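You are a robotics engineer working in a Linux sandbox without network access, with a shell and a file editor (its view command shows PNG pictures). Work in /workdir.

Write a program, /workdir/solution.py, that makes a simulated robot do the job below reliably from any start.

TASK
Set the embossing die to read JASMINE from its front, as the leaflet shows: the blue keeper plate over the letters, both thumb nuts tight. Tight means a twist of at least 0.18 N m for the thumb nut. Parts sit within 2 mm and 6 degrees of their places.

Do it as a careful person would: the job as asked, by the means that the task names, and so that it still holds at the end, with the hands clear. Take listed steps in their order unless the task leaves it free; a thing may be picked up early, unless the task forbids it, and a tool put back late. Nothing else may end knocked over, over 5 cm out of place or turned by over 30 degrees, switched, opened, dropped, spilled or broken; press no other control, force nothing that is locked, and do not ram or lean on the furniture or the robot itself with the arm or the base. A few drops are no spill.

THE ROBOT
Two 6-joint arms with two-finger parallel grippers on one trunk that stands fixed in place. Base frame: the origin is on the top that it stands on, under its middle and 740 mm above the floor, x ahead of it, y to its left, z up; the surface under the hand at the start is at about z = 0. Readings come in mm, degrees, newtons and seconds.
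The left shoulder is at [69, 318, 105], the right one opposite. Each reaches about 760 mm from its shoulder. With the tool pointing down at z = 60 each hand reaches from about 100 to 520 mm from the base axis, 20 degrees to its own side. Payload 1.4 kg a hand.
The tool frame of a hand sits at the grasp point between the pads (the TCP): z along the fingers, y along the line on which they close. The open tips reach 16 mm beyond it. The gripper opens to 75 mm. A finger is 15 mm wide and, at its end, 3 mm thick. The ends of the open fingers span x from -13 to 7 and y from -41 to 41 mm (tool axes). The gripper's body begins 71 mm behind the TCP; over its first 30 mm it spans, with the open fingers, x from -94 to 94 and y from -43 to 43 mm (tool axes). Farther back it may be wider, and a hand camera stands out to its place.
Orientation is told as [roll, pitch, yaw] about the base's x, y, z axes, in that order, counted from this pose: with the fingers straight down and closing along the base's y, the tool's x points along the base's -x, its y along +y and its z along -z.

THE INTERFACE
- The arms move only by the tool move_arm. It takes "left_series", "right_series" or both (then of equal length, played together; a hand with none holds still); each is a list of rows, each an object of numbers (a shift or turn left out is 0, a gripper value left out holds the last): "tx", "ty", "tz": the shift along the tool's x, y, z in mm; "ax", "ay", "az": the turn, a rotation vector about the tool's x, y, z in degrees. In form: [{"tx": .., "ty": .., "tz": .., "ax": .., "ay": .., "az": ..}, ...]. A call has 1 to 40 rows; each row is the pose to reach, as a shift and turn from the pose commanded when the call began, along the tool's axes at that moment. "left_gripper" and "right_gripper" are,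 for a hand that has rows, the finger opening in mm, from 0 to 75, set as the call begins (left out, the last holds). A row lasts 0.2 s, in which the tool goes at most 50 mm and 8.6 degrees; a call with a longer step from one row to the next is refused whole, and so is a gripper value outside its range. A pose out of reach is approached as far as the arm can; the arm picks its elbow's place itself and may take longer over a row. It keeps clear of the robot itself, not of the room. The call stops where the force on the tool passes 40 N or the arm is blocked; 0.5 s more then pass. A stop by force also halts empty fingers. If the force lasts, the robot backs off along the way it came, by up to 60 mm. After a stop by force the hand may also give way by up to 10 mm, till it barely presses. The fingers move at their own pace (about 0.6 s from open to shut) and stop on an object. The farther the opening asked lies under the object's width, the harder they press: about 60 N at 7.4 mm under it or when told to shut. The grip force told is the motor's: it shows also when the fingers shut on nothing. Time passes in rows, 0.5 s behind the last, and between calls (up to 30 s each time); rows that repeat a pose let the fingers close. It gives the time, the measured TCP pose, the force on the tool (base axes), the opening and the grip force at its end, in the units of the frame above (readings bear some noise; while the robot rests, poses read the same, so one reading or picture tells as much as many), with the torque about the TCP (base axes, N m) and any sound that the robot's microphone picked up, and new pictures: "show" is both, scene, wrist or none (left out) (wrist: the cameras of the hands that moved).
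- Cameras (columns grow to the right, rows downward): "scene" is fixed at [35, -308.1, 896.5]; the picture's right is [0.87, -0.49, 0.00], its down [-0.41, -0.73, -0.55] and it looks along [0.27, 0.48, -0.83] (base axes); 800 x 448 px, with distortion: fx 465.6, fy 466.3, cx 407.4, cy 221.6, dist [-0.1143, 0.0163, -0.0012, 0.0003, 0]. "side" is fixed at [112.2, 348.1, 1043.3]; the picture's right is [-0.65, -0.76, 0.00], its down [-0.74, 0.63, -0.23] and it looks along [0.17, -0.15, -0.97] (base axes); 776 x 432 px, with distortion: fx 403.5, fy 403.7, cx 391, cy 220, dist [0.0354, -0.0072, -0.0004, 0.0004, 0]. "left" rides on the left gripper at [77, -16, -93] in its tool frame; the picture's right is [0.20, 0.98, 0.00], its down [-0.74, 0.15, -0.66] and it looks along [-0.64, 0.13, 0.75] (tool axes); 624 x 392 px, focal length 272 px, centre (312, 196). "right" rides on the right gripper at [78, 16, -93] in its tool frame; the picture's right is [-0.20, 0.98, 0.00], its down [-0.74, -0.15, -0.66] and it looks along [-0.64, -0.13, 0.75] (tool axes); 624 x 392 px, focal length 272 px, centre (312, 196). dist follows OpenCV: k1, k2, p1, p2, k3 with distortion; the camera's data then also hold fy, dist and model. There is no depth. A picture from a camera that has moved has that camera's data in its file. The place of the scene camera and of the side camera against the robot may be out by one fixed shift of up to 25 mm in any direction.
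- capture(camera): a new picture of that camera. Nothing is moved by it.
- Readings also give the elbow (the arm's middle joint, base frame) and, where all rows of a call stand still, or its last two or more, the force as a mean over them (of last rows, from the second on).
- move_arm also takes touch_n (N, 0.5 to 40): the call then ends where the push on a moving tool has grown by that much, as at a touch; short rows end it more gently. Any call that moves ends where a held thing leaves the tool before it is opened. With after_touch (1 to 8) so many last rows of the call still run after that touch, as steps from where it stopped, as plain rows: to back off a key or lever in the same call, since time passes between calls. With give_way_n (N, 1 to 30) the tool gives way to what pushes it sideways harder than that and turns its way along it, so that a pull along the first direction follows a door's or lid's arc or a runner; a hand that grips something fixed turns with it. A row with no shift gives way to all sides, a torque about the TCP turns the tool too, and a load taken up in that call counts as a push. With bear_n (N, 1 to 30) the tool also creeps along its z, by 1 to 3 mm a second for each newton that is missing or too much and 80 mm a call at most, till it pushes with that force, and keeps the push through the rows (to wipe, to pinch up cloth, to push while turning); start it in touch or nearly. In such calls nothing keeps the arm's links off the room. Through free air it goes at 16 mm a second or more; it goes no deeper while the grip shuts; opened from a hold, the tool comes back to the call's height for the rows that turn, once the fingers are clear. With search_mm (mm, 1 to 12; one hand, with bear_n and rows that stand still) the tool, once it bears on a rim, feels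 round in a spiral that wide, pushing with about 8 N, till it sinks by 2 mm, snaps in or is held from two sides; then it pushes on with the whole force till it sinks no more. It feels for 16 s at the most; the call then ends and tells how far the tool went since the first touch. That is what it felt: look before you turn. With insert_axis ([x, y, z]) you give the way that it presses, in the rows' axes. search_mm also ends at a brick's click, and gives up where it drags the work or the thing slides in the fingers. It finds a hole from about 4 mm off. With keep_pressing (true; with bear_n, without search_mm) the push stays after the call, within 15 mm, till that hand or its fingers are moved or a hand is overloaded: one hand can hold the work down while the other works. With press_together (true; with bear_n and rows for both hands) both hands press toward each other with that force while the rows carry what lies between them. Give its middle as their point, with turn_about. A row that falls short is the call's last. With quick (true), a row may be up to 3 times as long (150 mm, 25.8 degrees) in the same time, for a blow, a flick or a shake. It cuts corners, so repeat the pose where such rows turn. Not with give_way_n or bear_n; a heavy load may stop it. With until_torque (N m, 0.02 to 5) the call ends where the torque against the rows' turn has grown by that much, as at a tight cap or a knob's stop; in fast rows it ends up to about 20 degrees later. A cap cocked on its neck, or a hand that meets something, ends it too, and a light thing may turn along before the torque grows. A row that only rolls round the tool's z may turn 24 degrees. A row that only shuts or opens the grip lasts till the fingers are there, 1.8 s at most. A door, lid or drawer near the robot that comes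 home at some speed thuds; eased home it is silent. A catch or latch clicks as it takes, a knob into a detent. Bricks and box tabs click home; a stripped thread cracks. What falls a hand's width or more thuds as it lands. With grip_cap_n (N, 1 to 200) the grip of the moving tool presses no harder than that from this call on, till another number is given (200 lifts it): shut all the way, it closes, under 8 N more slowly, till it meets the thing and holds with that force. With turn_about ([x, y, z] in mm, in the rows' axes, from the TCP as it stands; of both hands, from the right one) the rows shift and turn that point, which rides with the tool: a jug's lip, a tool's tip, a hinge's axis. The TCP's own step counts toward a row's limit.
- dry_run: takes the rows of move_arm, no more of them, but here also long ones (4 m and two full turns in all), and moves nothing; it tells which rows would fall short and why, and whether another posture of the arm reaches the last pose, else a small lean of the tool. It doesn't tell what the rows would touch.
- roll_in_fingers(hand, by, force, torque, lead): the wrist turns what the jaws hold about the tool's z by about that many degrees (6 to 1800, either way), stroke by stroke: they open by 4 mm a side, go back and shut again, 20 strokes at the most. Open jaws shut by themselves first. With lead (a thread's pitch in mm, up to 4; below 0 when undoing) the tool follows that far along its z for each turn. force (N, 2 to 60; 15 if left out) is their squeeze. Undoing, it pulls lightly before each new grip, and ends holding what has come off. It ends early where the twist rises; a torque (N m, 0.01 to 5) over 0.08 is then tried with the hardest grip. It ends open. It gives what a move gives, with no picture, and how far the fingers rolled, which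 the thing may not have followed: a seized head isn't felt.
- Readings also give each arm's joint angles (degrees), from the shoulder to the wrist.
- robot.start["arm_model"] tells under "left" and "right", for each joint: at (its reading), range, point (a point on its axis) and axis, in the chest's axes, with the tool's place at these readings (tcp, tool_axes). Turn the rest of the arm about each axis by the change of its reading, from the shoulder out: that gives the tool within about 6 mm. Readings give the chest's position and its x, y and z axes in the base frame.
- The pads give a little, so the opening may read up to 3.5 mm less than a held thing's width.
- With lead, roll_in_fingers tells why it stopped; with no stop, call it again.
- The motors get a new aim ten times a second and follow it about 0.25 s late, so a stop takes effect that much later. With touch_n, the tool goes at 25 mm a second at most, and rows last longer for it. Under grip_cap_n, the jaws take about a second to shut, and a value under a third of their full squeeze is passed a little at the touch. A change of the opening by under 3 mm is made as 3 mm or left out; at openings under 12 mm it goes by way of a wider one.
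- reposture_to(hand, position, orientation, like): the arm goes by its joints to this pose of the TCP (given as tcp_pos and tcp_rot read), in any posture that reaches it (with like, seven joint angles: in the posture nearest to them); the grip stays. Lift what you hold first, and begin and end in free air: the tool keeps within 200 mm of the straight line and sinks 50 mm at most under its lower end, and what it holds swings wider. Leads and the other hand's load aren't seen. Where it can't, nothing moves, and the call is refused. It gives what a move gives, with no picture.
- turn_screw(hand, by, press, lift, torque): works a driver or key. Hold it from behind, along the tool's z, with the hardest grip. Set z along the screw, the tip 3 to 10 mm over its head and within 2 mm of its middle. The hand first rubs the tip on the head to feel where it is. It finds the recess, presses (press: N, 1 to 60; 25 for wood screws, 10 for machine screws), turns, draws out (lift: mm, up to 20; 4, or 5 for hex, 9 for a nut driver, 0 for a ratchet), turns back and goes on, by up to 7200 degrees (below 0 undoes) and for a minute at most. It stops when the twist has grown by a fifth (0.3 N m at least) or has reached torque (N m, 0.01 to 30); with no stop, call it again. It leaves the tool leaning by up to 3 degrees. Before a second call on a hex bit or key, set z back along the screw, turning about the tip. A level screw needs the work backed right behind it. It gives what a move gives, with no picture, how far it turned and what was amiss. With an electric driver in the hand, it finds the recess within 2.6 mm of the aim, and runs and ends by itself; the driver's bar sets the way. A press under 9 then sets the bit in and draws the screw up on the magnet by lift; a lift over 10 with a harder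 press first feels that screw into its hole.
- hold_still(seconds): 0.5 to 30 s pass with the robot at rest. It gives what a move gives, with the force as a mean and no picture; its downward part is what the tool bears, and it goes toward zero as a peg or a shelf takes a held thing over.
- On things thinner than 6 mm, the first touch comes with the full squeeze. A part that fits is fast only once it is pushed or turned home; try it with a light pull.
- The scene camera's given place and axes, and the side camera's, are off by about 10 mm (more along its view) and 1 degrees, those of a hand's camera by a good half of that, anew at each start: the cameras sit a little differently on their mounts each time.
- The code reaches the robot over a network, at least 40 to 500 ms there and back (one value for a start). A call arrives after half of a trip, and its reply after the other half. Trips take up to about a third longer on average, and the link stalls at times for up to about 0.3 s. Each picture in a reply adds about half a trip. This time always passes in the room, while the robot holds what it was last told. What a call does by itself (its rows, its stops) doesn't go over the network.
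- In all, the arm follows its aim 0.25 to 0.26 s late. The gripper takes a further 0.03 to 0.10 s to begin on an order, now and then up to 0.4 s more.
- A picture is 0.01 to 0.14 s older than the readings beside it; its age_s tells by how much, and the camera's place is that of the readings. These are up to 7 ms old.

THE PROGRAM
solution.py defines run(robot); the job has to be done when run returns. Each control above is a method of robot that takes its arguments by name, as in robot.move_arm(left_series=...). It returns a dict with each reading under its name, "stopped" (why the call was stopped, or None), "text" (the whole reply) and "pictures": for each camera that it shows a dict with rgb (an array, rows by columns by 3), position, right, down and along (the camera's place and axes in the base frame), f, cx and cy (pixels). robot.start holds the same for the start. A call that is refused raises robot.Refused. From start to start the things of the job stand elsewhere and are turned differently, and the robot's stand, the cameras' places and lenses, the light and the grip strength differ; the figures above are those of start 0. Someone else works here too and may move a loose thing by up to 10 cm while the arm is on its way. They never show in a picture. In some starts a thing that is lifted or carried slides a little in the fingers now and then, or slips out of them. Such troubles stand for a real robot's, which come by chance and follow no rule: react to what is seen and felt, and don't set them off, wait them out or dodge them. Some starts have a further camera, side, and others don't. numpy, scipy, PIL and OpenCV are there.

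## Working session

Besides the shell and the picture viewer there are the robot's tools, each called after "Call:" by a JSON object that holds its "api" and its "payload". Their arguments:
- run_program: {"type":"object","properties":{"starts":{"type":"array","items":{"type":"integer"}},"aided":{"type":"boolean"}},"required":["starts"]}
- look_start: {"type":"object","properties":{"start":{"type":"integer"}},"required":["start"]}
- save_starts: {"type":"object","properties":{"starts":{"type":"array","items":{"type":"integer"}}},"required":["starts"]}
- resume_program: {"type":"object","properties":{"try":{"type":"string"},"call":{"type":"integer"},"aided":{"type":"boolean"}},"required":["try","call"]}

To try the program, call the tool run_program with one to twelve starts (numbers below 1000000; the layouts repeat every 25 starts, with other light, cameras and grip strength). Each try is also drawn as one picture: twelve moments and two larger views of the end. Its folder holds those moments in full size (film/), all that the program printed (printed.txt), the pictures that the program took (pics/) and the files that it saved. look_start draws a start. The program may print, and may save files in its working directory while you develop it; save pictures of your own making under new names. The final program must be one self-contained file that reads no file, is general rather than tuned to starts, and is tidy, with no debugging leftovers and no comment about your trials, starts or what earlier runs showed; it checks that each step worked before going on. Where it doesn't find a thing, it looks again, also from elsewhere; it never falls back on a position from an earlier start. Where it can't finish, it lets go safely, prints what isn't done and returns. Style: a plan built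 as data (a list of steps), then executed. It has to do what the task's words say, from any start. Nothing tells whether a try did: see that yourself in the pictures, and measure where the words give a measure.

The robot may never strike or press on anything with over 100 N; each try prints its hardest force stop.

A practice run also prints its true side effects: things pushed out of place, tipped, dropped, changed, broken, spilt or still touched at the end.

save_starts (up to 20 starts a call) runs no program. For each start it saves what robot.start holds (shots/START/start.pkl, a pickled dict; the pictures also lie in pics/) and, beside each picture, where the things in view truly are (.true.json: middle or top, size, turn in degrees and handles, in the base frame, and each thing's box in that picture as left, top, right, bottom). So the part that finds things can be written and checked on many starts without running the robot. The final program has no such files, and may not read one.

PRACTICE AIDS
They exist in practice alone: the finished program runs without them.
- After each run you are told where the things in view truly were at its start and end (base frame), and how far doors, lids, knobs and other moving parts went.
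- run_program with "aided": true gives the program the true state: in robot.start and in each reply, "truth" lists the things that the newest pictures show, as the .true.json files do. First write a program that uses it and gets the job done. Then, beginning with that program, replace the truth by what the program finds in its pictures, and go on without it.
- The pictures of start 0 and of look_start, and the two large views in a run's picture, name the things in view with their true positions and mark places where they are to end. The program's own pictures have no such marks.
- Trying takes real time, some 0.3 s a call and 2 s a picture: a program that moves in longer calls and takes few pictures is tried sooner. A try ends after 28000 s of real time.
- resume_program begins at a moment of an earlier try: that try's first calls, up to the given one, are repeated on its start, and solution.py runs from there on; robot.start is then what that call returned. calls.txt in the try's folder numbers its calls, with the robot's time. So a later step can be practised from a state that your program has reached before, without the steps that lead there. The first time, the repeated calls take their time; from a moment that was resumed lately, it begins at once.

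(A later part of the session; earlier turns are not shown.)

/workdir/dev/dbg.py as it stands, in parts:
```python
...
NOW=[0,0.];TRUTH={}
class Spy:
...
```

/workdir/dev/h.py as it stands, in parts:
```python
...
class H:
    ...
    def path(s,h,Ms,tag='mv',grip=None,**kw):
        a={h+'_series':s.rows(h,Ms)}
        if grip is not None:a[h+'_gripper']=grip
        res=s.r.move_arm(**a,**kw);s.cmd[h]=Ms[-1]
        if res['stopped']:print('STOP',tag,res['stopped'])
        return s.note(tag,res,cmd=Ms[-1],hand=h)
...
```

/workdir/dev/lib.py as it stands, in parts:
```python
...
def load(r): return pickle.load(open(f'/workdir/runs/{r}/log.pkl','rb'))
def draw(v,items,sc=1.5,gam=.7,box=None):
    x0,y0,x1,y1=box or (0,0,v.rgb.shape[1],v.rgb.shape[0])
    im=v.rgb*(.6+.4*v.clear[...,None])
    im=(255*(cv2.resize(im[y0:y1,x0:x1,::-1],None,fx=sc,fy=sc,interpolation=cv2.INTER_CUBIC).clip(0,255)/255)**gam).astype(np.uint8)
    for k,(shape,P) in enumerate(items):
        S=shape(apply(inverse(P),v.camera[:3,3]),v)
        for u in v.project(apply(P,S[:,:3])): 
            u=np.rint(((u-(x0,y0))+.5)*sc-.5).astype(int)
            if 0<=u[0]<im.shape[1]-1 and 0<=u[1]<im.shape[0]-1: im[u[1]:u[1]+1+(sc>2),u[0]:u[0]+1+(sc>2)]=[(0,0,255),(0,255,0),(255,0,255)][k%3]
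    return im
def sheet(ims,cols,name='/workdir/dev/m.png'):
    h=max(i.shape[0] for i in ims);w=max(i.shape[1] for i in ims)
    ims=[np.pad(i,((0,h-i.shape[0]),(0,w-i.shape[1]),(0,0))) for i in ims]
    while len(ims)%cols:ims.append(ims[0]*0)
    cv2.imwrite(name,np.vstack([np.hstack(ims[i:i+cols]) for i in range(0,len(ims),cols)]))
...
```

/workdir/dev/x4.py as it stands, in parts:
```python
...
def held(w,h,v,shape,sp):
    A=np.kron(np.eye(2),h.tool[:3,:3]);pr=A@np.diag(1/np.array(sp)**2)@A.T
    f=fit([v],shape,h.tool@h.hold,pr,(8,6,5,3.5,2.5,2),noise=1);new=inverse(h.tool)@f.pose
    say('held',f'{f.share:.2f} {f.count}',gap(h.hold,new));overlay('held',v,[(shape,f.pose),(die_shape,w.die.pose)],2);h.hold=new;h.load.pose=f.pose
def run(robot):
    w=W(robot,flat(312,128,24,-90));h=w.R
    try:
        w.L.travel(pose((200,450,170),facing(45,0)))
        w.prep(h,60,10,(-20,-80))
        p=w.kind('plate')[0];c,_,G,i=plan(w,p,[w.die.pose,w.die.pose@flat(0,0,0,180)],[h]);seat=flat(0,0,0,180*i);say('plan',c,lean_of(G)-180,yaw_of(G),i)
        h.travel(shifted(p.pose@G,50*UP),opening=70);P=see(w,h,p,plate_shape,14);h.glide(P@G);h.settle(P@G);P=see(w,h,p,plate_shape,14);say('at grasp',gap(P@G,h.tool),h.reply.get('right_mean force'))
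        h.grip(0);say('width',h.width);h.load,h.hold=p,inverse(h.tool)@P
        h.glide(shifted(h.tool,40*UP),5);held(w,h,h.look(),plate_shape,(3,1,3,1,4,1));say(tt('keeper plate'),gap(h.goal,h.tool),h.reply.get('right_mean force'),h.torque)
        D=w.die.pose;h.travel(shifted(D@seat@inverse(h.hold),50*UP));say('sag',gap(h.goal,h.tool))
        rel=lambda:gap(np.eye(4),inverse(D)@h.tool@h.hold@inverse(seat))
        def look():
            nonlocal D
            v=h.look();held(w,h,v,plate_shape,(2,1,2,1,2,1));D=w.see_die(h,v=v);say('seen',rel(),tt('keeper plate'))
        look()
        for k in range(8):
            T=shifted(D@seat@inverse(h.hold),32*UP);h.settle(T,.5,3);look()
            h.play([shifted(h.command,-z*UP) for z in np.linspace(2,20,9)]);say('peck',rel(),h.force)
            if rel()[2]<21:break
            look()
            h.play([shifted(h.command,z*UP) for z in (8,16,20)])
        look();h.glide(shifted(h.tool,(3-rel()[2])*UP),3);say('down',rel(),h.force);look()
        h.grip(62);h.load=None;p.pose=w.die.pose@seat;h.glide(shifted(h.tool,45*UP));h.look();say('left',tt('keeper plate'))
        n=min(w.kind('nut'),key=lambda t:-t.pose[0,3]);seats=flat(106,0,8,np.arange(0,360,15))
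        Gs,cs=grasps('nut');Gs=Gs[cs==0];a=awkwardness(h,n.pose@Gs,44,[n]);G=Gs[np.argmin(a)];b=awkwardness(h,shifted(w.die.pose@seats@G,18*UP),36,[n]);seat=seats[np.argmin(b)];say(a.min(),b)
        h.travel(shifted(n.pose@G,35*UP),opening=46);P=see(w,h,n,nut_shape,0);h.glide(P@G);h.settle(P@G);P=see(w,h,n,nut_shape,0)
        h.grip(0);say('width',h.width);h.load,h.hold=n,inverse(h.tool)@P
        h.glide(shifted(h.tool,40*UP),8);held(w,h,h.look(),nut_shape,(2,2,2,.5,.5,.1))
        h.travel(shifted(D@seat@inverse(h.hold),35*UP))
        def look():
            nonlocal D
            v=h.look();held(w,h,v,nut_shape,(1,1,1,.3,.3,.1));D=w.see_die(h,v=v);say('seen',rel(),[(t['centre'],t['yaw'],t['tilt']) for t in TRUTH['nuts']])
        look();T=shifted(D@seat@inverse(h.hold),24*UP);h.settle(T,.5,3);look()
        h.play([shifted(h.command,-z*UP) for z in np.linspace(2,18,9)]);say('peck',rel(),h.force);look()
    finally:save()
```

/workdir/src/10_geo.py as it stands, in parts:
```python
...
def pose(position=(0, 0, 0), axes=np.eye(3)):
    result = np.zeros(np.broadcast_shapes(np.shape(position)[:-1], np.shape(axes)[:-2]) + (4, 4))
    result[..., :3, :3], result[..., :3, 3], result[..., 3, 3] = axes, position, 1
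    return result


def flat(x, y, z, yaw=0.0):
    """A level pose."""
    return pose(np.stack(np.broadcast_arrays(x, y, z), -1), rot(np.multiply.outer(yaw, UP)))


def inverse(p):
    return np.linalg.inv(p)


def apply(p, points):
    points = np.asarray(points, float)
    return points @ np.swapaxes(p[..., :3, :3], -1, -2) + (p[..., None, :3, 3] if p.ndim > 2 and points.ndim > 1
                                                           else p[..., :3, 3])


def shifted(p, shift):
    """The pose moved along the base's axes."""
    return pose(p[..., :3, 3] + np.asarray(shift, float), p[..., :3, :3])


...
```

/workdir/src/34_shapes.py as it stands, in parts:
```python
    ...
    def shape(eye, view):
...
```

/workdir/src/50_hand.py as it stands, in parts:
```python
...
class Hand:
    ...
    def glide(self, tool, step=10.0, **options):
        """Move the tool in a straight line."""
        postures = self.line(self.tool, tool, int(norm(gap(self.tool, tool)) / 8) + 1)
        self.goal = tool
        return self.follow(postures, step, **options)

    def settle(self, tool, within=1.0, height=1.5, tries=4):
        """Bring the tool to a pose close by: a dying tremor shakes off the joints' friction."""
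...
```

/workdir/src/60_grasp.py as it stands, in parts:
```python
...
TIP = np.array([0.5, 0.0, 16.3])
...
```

Call:
{"api": "run_program", "payload": {"starts": [0], "aided": true}}

```text
start 0: the program crashed; ended at 54 s after 28 calls; force stops 0; side effects: die keeper is still touched; picture: runs/011_start0/film.png
truly, at the start (base frame, mm): letter j block middle [351.0, 364.0, 19.0], turned -72.0 degrees; letter a block middle [336.0, 410.0, 19.0], turned -72.0 degrees; letter s block middle [404.0, 382.0, 19.0], turned -72.0 degrees; letter m block middle [359.0, 519.0, 19.0], turned -72.0 degrees; letter i block middle [389.0, 427.0, 19.0], turned -72.0 degrees; letter n block middle [291.0, 547.0, 19.0], turned -72.0 degrees; letter e block middle [306.0, 501.0, 19.0], turned -72.0 degrees; keeper plate middle [468.0, -146.0, 18.0], turned -100.0 degrees; thumb nut middle [362.0, -86.0, 9.0], turned 113.0 degrees; thumb nut middle [191.0, -146.0, 9.0], turned 150.0 degrees; letter t block middle [344.0, 564.0, 19.0], turned -72.0 degrees; plate rest middle [468.0, -146.0, 7.0], turned -100.0 degrees; letter o block middle [321.0, 456.0, 19.0], turned -72.0 degrees; letter tray middle [348.0, 464.0, 7.0], turned -72.0 degrees; letter l block middle [374.0, 473.0, 19.0], turned -72.0 degrees
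truly, at the end (base frame, mm): letter j block middle [351.0, 364.0, 19.0], turned -72.0 degrees; letter a block middle [336.0, 410.0, 19.0], turned -72.0 degrees; letter s block middle [404.0, 382.0, 19.0], turned -72.0 degrees; letter m block middle [359.0, 519.0, 19.0], turned -72.0 degrees; letter i block middle [389.0, 427.0, 19.0], turned -72.0 degrees; letter n block middle [291.0, 547.0, 19.0], turned -72.0 degrees; letter e block middle [306.0, 501.0, 19.0], turned -72.0 degrees; keeper plate middle [465.0, -148.0, 45.0], turned -100.0 degrees; thumb nut middle [362.0, -86.0, 9.0], turned 113.0 degrees; thumb nut middle [191.0, -146.0, 9.0], turned 150.0 degrees; plate rest middle [469.0, -146.0, 7.0], turned -100.0 degrees; letter o block middle [321.0, 456.0, 19.0], turned -72.0 degrees; letter tray middle [348.0, 464.0, 7.0], turned -72.0 degrees; letter l block middle [374.0, 473.0, 19.0], turned -72.0 degrees; letter t block middle [344.0, 564.0, 19.0], turned -72.0 degrees; leaflet middle [679.0, 97.0, 133.0], turned -91.0 degrees
Traceback (most recent call last):
  File "/workdir/dev/x4.py", line 21, in run
    D=w.die.pose;h.travel(shifted(D@seat@inverse(h.hold),50*UP));say('sag',gap(h.goal,h.tool))
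                 ~~~~~~~~^^^^^^^^^^^^^^^^^^^^^^^^^^^^^^^^^^^^^^^
  File "/workdir/src/50_hand.py", line 162, in travel
    raise Trouble(f"the {self.side} arm cannot reach that far")
lib.Trouble: the right arm cannot reach that far
```

```bash
cd /workdir; cat runs/011_start0/out.txt | cut -c1-250
```

```text
[9|12s] mount 0.6814814814814815 [ 1.76 -5.53  1.38 -0.56  0.64 -1.26]
[11|14s] die 0.79 412 [-2.09 -1.54  0.8  -0.51  0.13  1.09]
[13|18s] die 0.68 378 [-0.1   1.3   0.72  0.07 -0.17  0.07]
[15|22s] die 0.75 344 [-0.46  1.53  0.1  -0.1   0.06 -0.14]
[17|26s] die 0.65 310 [ 1.54 -0.12 -1.76 -0.71 -0.36 -0.98]
[17|26s] plan inf 0.0 180.0 0
[19|33s] plate 0.66 0.83 286 [ 3.62 -1.73 -3.93 -0.01 -0.88  0.02]
[25|49s] plate 0.63 0.75 178 [-2.02  1.98  1.03  0.17  1.77  0.2 ]
[25|49s] at grasp [ 2.77 -1.96 -3.04 -0.28 -1.98 -0.11] [2.42, 0.53, 0.24]
[26|51s] width 47.5
[28|54s] held 0.52 134 [ 0.36  1.61 -2.72  0.85  1.09 -0.22]
[28|54s] ([465.0, -148.0, 45.0], -100.0, 2, [38.0, 51.0]) [ -4.4   -1.2  -12.95  -0.48   2.01   0.09] [-0.5, 0.2, -3.09] [ 0.   -0.03 -0.04]
[28|54s] real 43.421074628829956 cpu 5.232504521
```

```bash
cd /workdir; cat > dev/ov.py <<'E'
import sys,glob,cv2
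sys.path.insert(0,'/workdir/dev')
from lib import sheet
run,cols,wd=sys.argv[1],int(sys.argv[2]),int(sys.argv[3]);ims=[]
for p in sys.argv[4:]:
    for f in sorted(glob.glob(f'/workdir/runs/{run}/{p}' if '/' in p else f'/workdir/runs/{run}/ov/*{p}*')):
        im=cv2.imread(f);im=cv2.resize(im,(wd,int(wd*im.shape[0]/im.shape[1])),interpolation=cv2.INTER_AREA);cv2.putText(im,f.split('/')[-1][:-4],(4,14),0,.5,(0,255,255),1);ims.append(im)
sheet(ims,cols)
E
sed -i 's/im\[u\[1\]:u\[1\]+1+(sc>2),u\[0\]:u\[0\]+1+(sc>2)\]/im[u[1]:u[1]+1+(sc>=2),u[0]:u[0]+1+(sc>=2)]/' dev/lib.py; python3 dev/ov.py 011_start0 2 900 0017 plate held
```

```text
(no output)
```

View /workdir/dev/m.png

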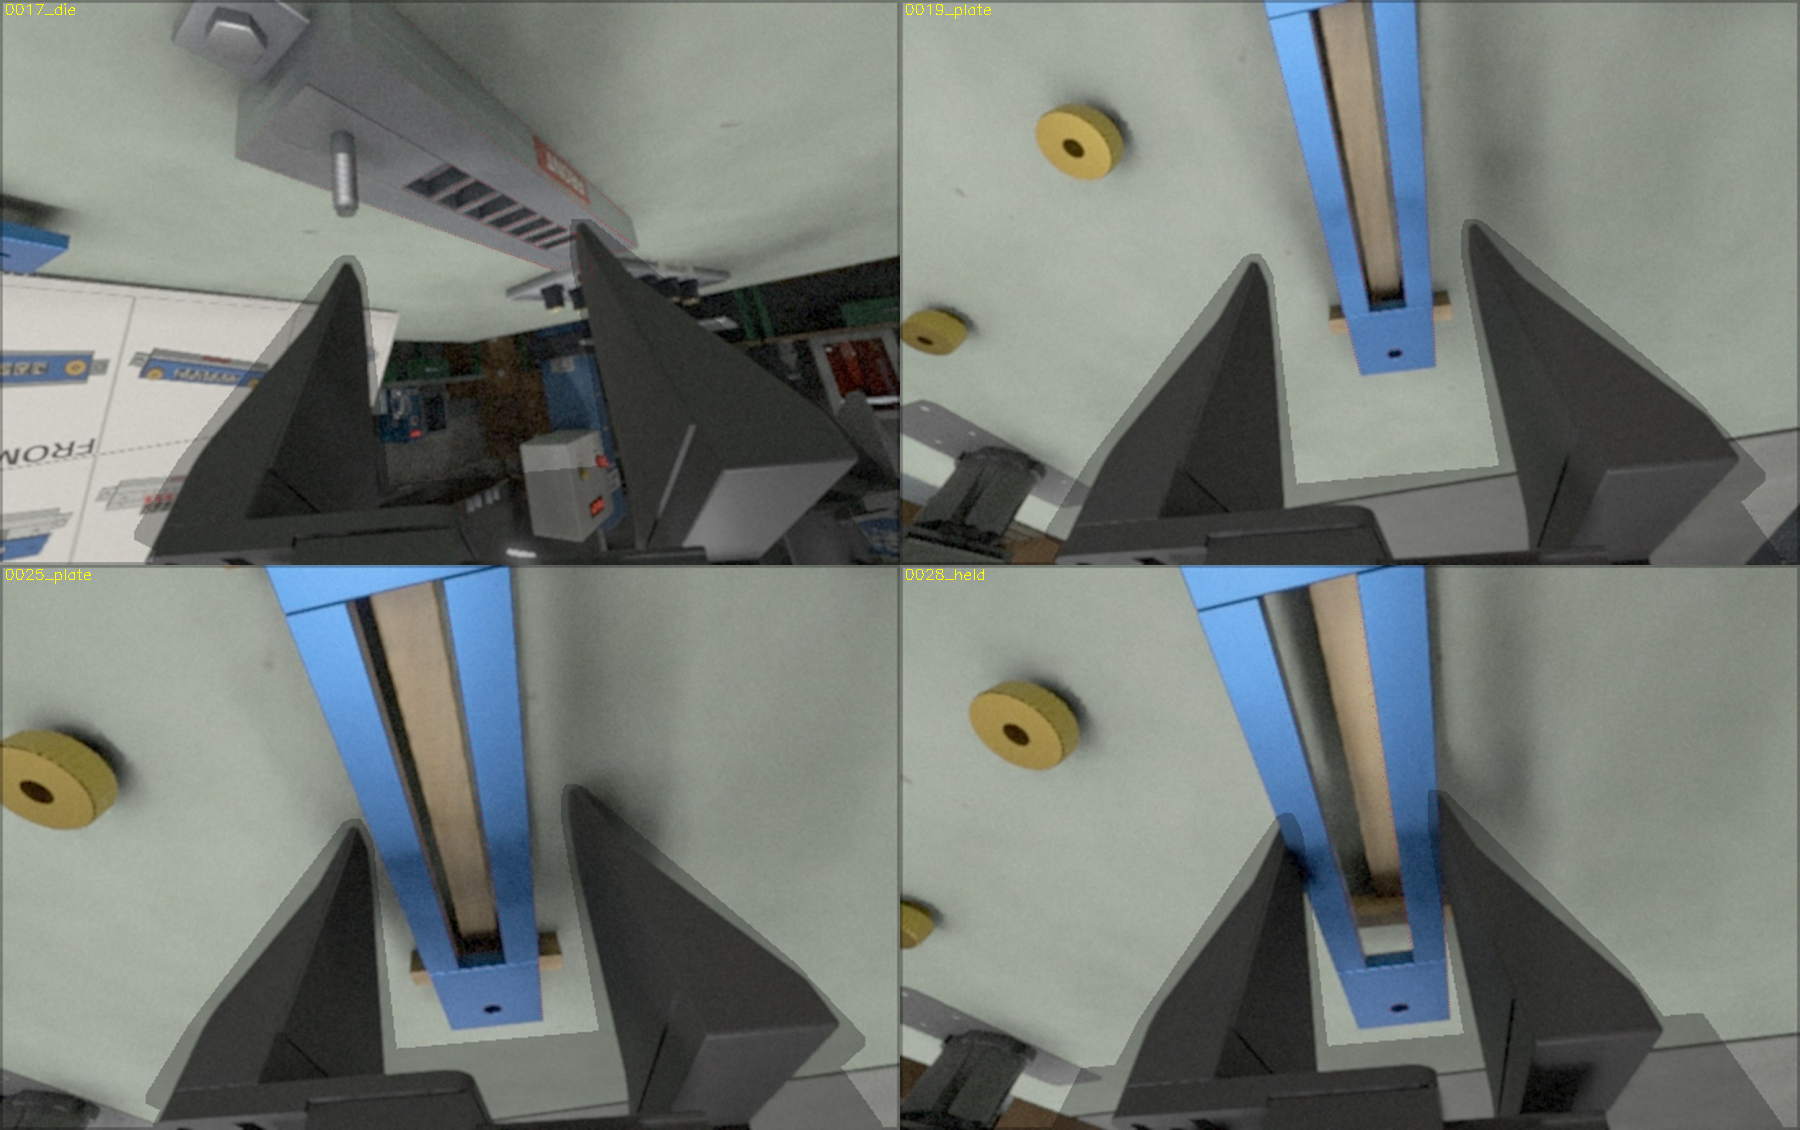

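```bash
cd /workdir; python3 - <<'E'
exec(open('dev/lib.py').read())
ims=[cv2.resize(cv2.imread(f'runs/011_start0/ov/{n}.jpg')[0:700,380:820],None,fx=1.4,fy=1.4) for n in('0019_plate','0025_plate','0028_held')]
sheet(ims,3)
E
```

```text
(no output)
```

View /workdir/dev/m.png

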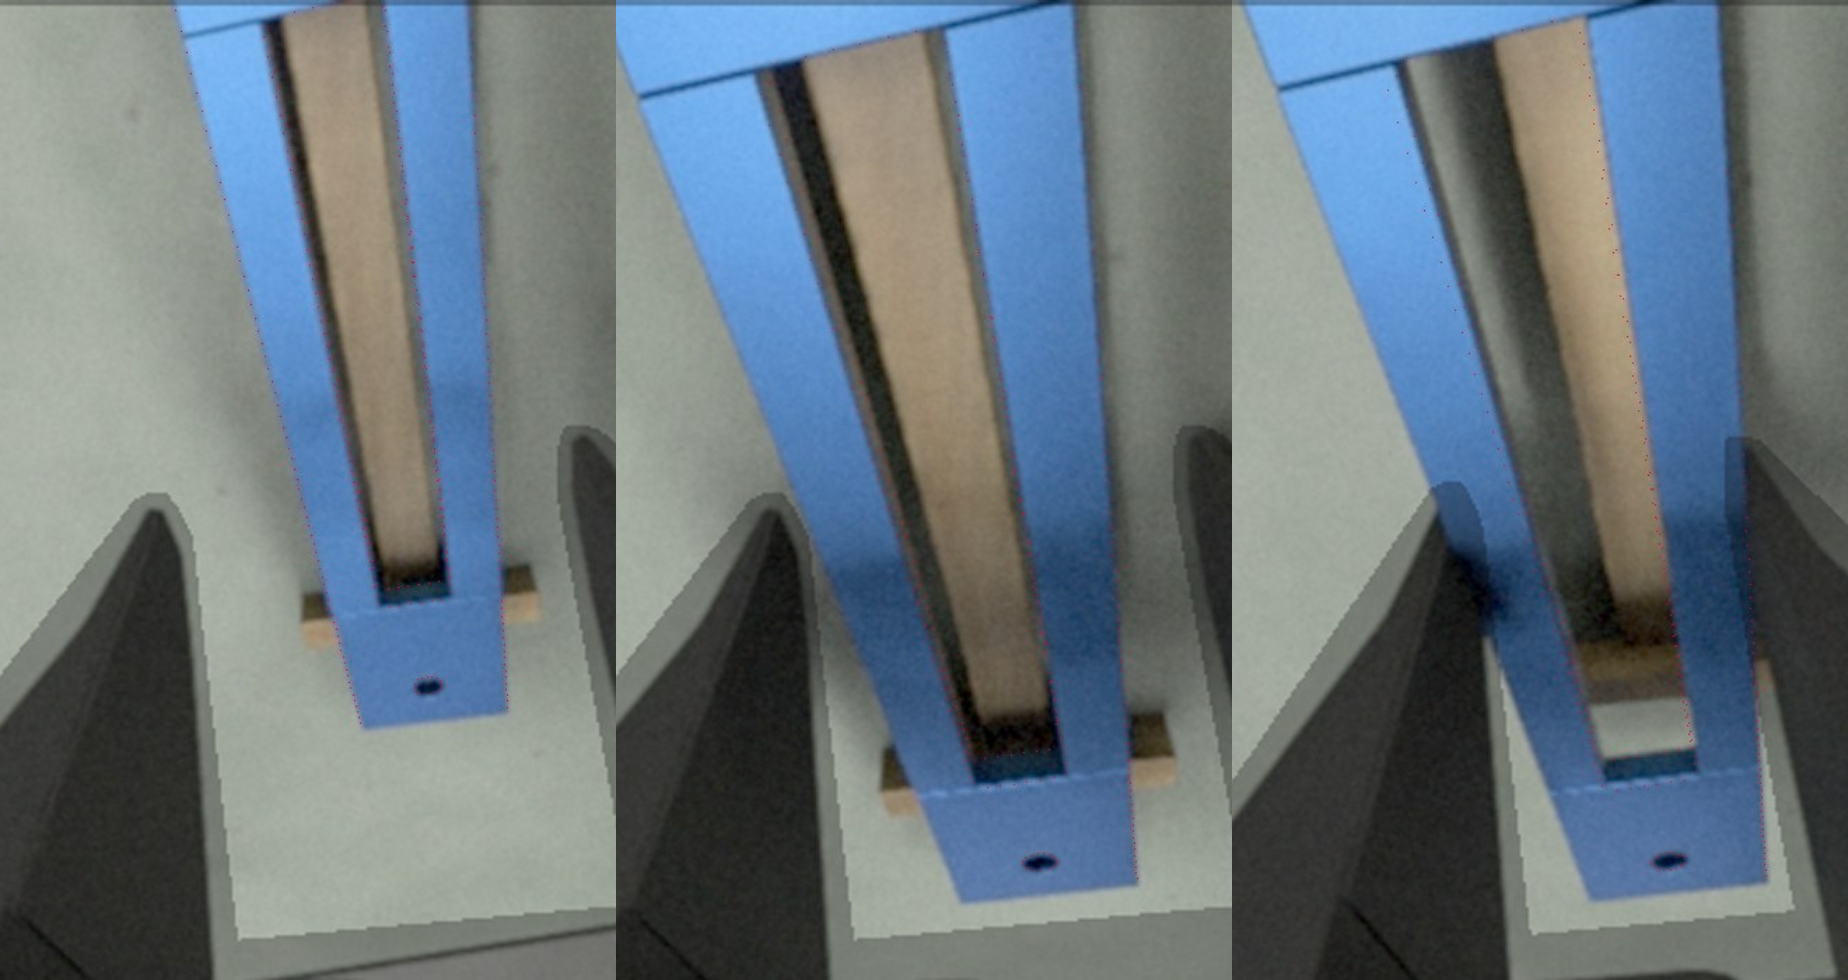

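```bash
cd /workdir; cat >> dev/dbg.py <<'E'
class _P(pickle.Pickler):
    def persistent_id(s,o): return 'robot' if isinstance(o,Spy) else None
def checkpoint(w,name):
    with open(f'ck_{name}_{NOW[0]}.pkl','wb') as f:_P(f).dump((w,NOW[0],TRUTH))
def restore(robot,path):
    spy=Spy(robot)
    class U(pickle.Unpickler):
        def persistent_load(s,i):return spy
    w,NOW[0],t=U(open(glob.glob('/workdir/runs/'+path)[0],'rb')).load();TRUTH.update(t);return w
E
cat >> src/60_grasp.py <<'E'
def between_pads(hold, kind):
    """The part's pose in the tool's frame once the pads have centred it and squared it up."""
    centre = np.array([0, 0, {"block": 20.0, "plate": 4.0, "nut": 12.0}[kind]])
    normal = hold[:3, 1] * np.sign(hold[1, 1]) if kind != "nut" else (0, 1, 0) - hold[1, 2] * hold[:3, 2]
    axes = rot(np.degrees(np.cross(normal, (0, 1, 0)))) @ hold[:3, :3]
    result = pose(apply(hold, centre) - axes @ centre, axes)
    along = (apply(inverse(result), TIP)[0], 0, 0) if kind == "plate" else 0
    return shifted(result, (0, -apply(result, centre + along)[1], 0))


E
python3 - <<'E'
s=open('dev/x4.py').read()
s=s.replace("(8,6,5,3.5,2.5,2),noise=1)","(14,10,8,6,5,3.5,2.5,2),noise=1)")
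s=s.replace("[w.die.pose,w.die.pose@flat(0,0,0,180)]","[w.die.pose@flat(0,0,6,0),w.die.pose@flat(0,0,6,180)]")
s=s.replace("h.load,h.hold=p,inverse(h.tool)@P","h.load,h.hold=p,between_pads(inverse(h.tool)@P,'plate')").replace("h.load,h.hold=n,inverse(h.tool)@P","h.load,h.hold=n,between_pads(inverse(h.tool)@P,'nut')")
s=s.replace("h.settle(P@G);","h.settle(P@G,1.5,2,2);").replace("h.settle(T,.5,3)","h.settle(T,.5,3,3)")
s=s.replace("h.glide(shifted(h.tool,(3-rel()[2])*UP),3)","h.glide(shifted(h.tool,(5-rel()[2])*UP),3)")
s=s.replace("        n=min(","        checkpoint(w,'plate')\n        n=min(").replace("""h.force);look()
    finally""","""h.force);look();w.seat=seat;checkpoint(w,'nut')
    finally""").replace("        look()\n        for k in range(8)","        look();checkpoint(w,'hover')\n        for k in range(8)")
open('dev/x4.py','w').write(s)
E
```

```text
(no output)
```

Call:
{"api": "run_program", "payload": {"starts": [0], "aided": true}}

```text
start 0: the program crashed; ended at 46 s after 26 calls; force stops 0; side effects: die keeper is still touched; picture: runs/012_start0/film.png
truly, at the start (base frame, mm): letter j block middle [351.0, 364.0, 19.0], turned -72.0 degrees; letter a block middle [336.0, 410.0, 19.0], turned -72.0 degrees; letter s block middle [404.0, 382.0, 19.0], turned -72.0 degrees; letter m block middle [359.0, 519.0, 19.0], turned -72.0 degrees; letter i block middle [389.0, 427.0, 19.0], turned -72.0 degrees; letter n block middle [291.0, 547.0, 19.0], turned -72.0 degrees; letter e block middle [306.0, 501.0, 19.0], turned -72.0 degrees; keeper plate middle [468.0, -146.0, 18.0], turned -100.0 degrees; thumb nut middle [362.0, -86.0, 9.0], turned 113.0 degrees; thumb nut middle [191.0, -146.0, 9.0], turned 150.0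 degrees; letter t block middle [344.0, 564.0, 19.0], turned -72.0 degrees; plate rest middle [468.0, -146.0, 7.0], turned -100.0 degrees; letter o block middle [321.0, 456.0, 19.0], turned -72.0 degrees; letter tray middle [348.0, 464.0, 7.0], turned -72.0 degrees; letter l block middle [374.0, 473.0, 19.0], turned -72.0 degrees
truly, at the end (base frame, mm): letter j block middle [351.0, 364.0, 19.0], turned -72.0 degrees; letter a block middle [336.0, 410.0, 19.0], turned -72.0 degrees; letter s block middle [404.0, 382.0, 19.0], turned -72.0 degrees; letter m block middle [359.0, 519.0, 19.0], turned -72.0 degrees; letter i block middle [389.0, 427.0, 19.0], turned -72.0 degrees; letter n block middle [291.0, 547.0, 19.0], turned -72.0 degrees; letter e block middle [306.0, 501.0, 19.0], turned -72.0 degrees; keeper plate middle [463.0, -148.0, 45.0], turned -100.0 degrees; thumb nut middle [362.0, -86.0, 9.0], turned 113.0 degrees; thumb nut middle [191.0, -146.0, 9.0], turned 150.0 degrees; plate rest middle [468.0, -146.0, 7.0], turned -100.0 degrees; letter o block middle [321.0, 456.0, 19.0], turned -72.0 degrees; letter tray middle [348.0, 464.0, 7.0], turned -72.0 degrees; letter l block middle [374.0, 473.0, 19.0], turned -72.0 degrees; letter t block middle [344.0, 564.0, 19.0], turned -72.0 degrees; leaflet middle [679.0, 97.0, 133.0], turned -91.0 degrees
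Traceback (most recent call last):
  File "/workdir/dev/x4.py", line 21, in run
    D=w.die.pose;h.travel(shifted(D@seat@inverse(h.hold),50*UP));say('sag',gap(h.goal,h.tool))
                 ~~~~~~~~^^^^^^^^^^^^^^^^^^^^^^^^^^^^^^^^^^^^^^^
  File "/workdir/src/50_hand.py", line 162, in travel
    raise Trouble(f"the {self.side} arm cannot reach that far")
lib.Trouble: the right arm cannot reach that far
```

```bash
cd /workdir; tail -n +6 runs/012_start0/out.txt | cut -c1-250
```

```text
[17|26s] plan 1.3503388334651643 -15.999999999999602 5.72938564320029e-11 0
[19|31s] plate 0.61 0.62 133 [ 3.15  0.78 -2.81 -0.69  0.28  1.5 ]
[23|40s] plate 0.59 0.52 144 [-1.7  -6.28  0.32  2.81 -0.27 -0.55]
[23|40s] at grasp [ 0.99  7.35 -0.56 -2.97  0.11  0.71] [0.46, 0.37, -0.4]
[24|42s] width 47.5
[26|46s] held 0.44 115 [-0.18 -0.34 -0.06  0.27 -0.84  0.88]
[26|46s] ([463.0, -148.0, 45.0], -100.0, 2, [38.0, 51.0]) [ -4.28  -2.4  -13.19  -0.63   1.78  -0.07] [-0.54, -0.17, -3.55] [0.02 0.   0.  ]
[26|46s] real 38.928324699401855 cpu 5.503469858
```

```bash
cd /workdir; ls; ls src dev runs; wc -l src/*.py dev/*.py
```

```text
dev
pics
runs
shots
solution.py
src
start0
dev:
__pycache__
blk.pkl
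c1.png
c2.png
crop.py
d0.py
d1.py
dbg.py
dies.pkl
dies2.pkl
dims.py
f_left.png
f_right.png
fing.pkl
fing.py
fing2.py
h.py
k0.py
kin.py
lib.py
m.png
m2.png
mont.py
ov.py
ov0.png
ov1.png
ov2.png
t1.py
t10.py
t11.py
t12.py
t2.py
t3.out
t3.py
t4.py
t5.py
t5b.py
t6.py
t7.py
t8.py
t9.py
v0.py
x1.py
x2.py
x3.py
x4.py

runs:
002_start1
004_start0
005_start0
005_start6
005_start7
006_start0
007_start0
007_start6
008_start0
009_start0
010_start0
011_start0
012_start0

src:
10_geo.py
20_arm.py
30_view.py
32_edges.py
34_shapes.py
36_fingers.py
40_room.py
50_hand.py
60_grasp.py
    89 src/10_geo.py
    44 src/20_arm.py
   136 src/30_view.py
   129 src/32_edges.py
   131 src/34_shapes.py
    53 src/36_fingers.py
    99 src/40_room.py
   247 src/50_hand.py
    52 src/60_grasp.py
     9 dev/crop.py
    22 dev/d0.py
    15 dev/d1.py
    42 dev/dbg.py
    23 dev/dims.py
    18 dev/fing.py
    77 dev/fing2.py
    52 dev/h.py
    25 dev/k0.py
    60 dev/kin.py
    37 dev/lib.py
     6 dev/mont.py
     8 dev/ov.py
    15 dev/t1.py
    17 dev/t10.py
    16 dev/t11.py
    15 dev/t12.py
     9 dev/t2.py
    28 dev/t3.py
     8 dev/t4.py
    32 dev/t5.py
     6 dev/t5b.py
    29 dev/t6.py
    11 dev/t7.py
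    58 dev/t8.py
    49 dev/t9.py
    36 dev/v0.py
    43 dev/x1.py
    78 dev/x2.py
    39 dev/x3.py
    47 dev/x4.py
  1910 total
```

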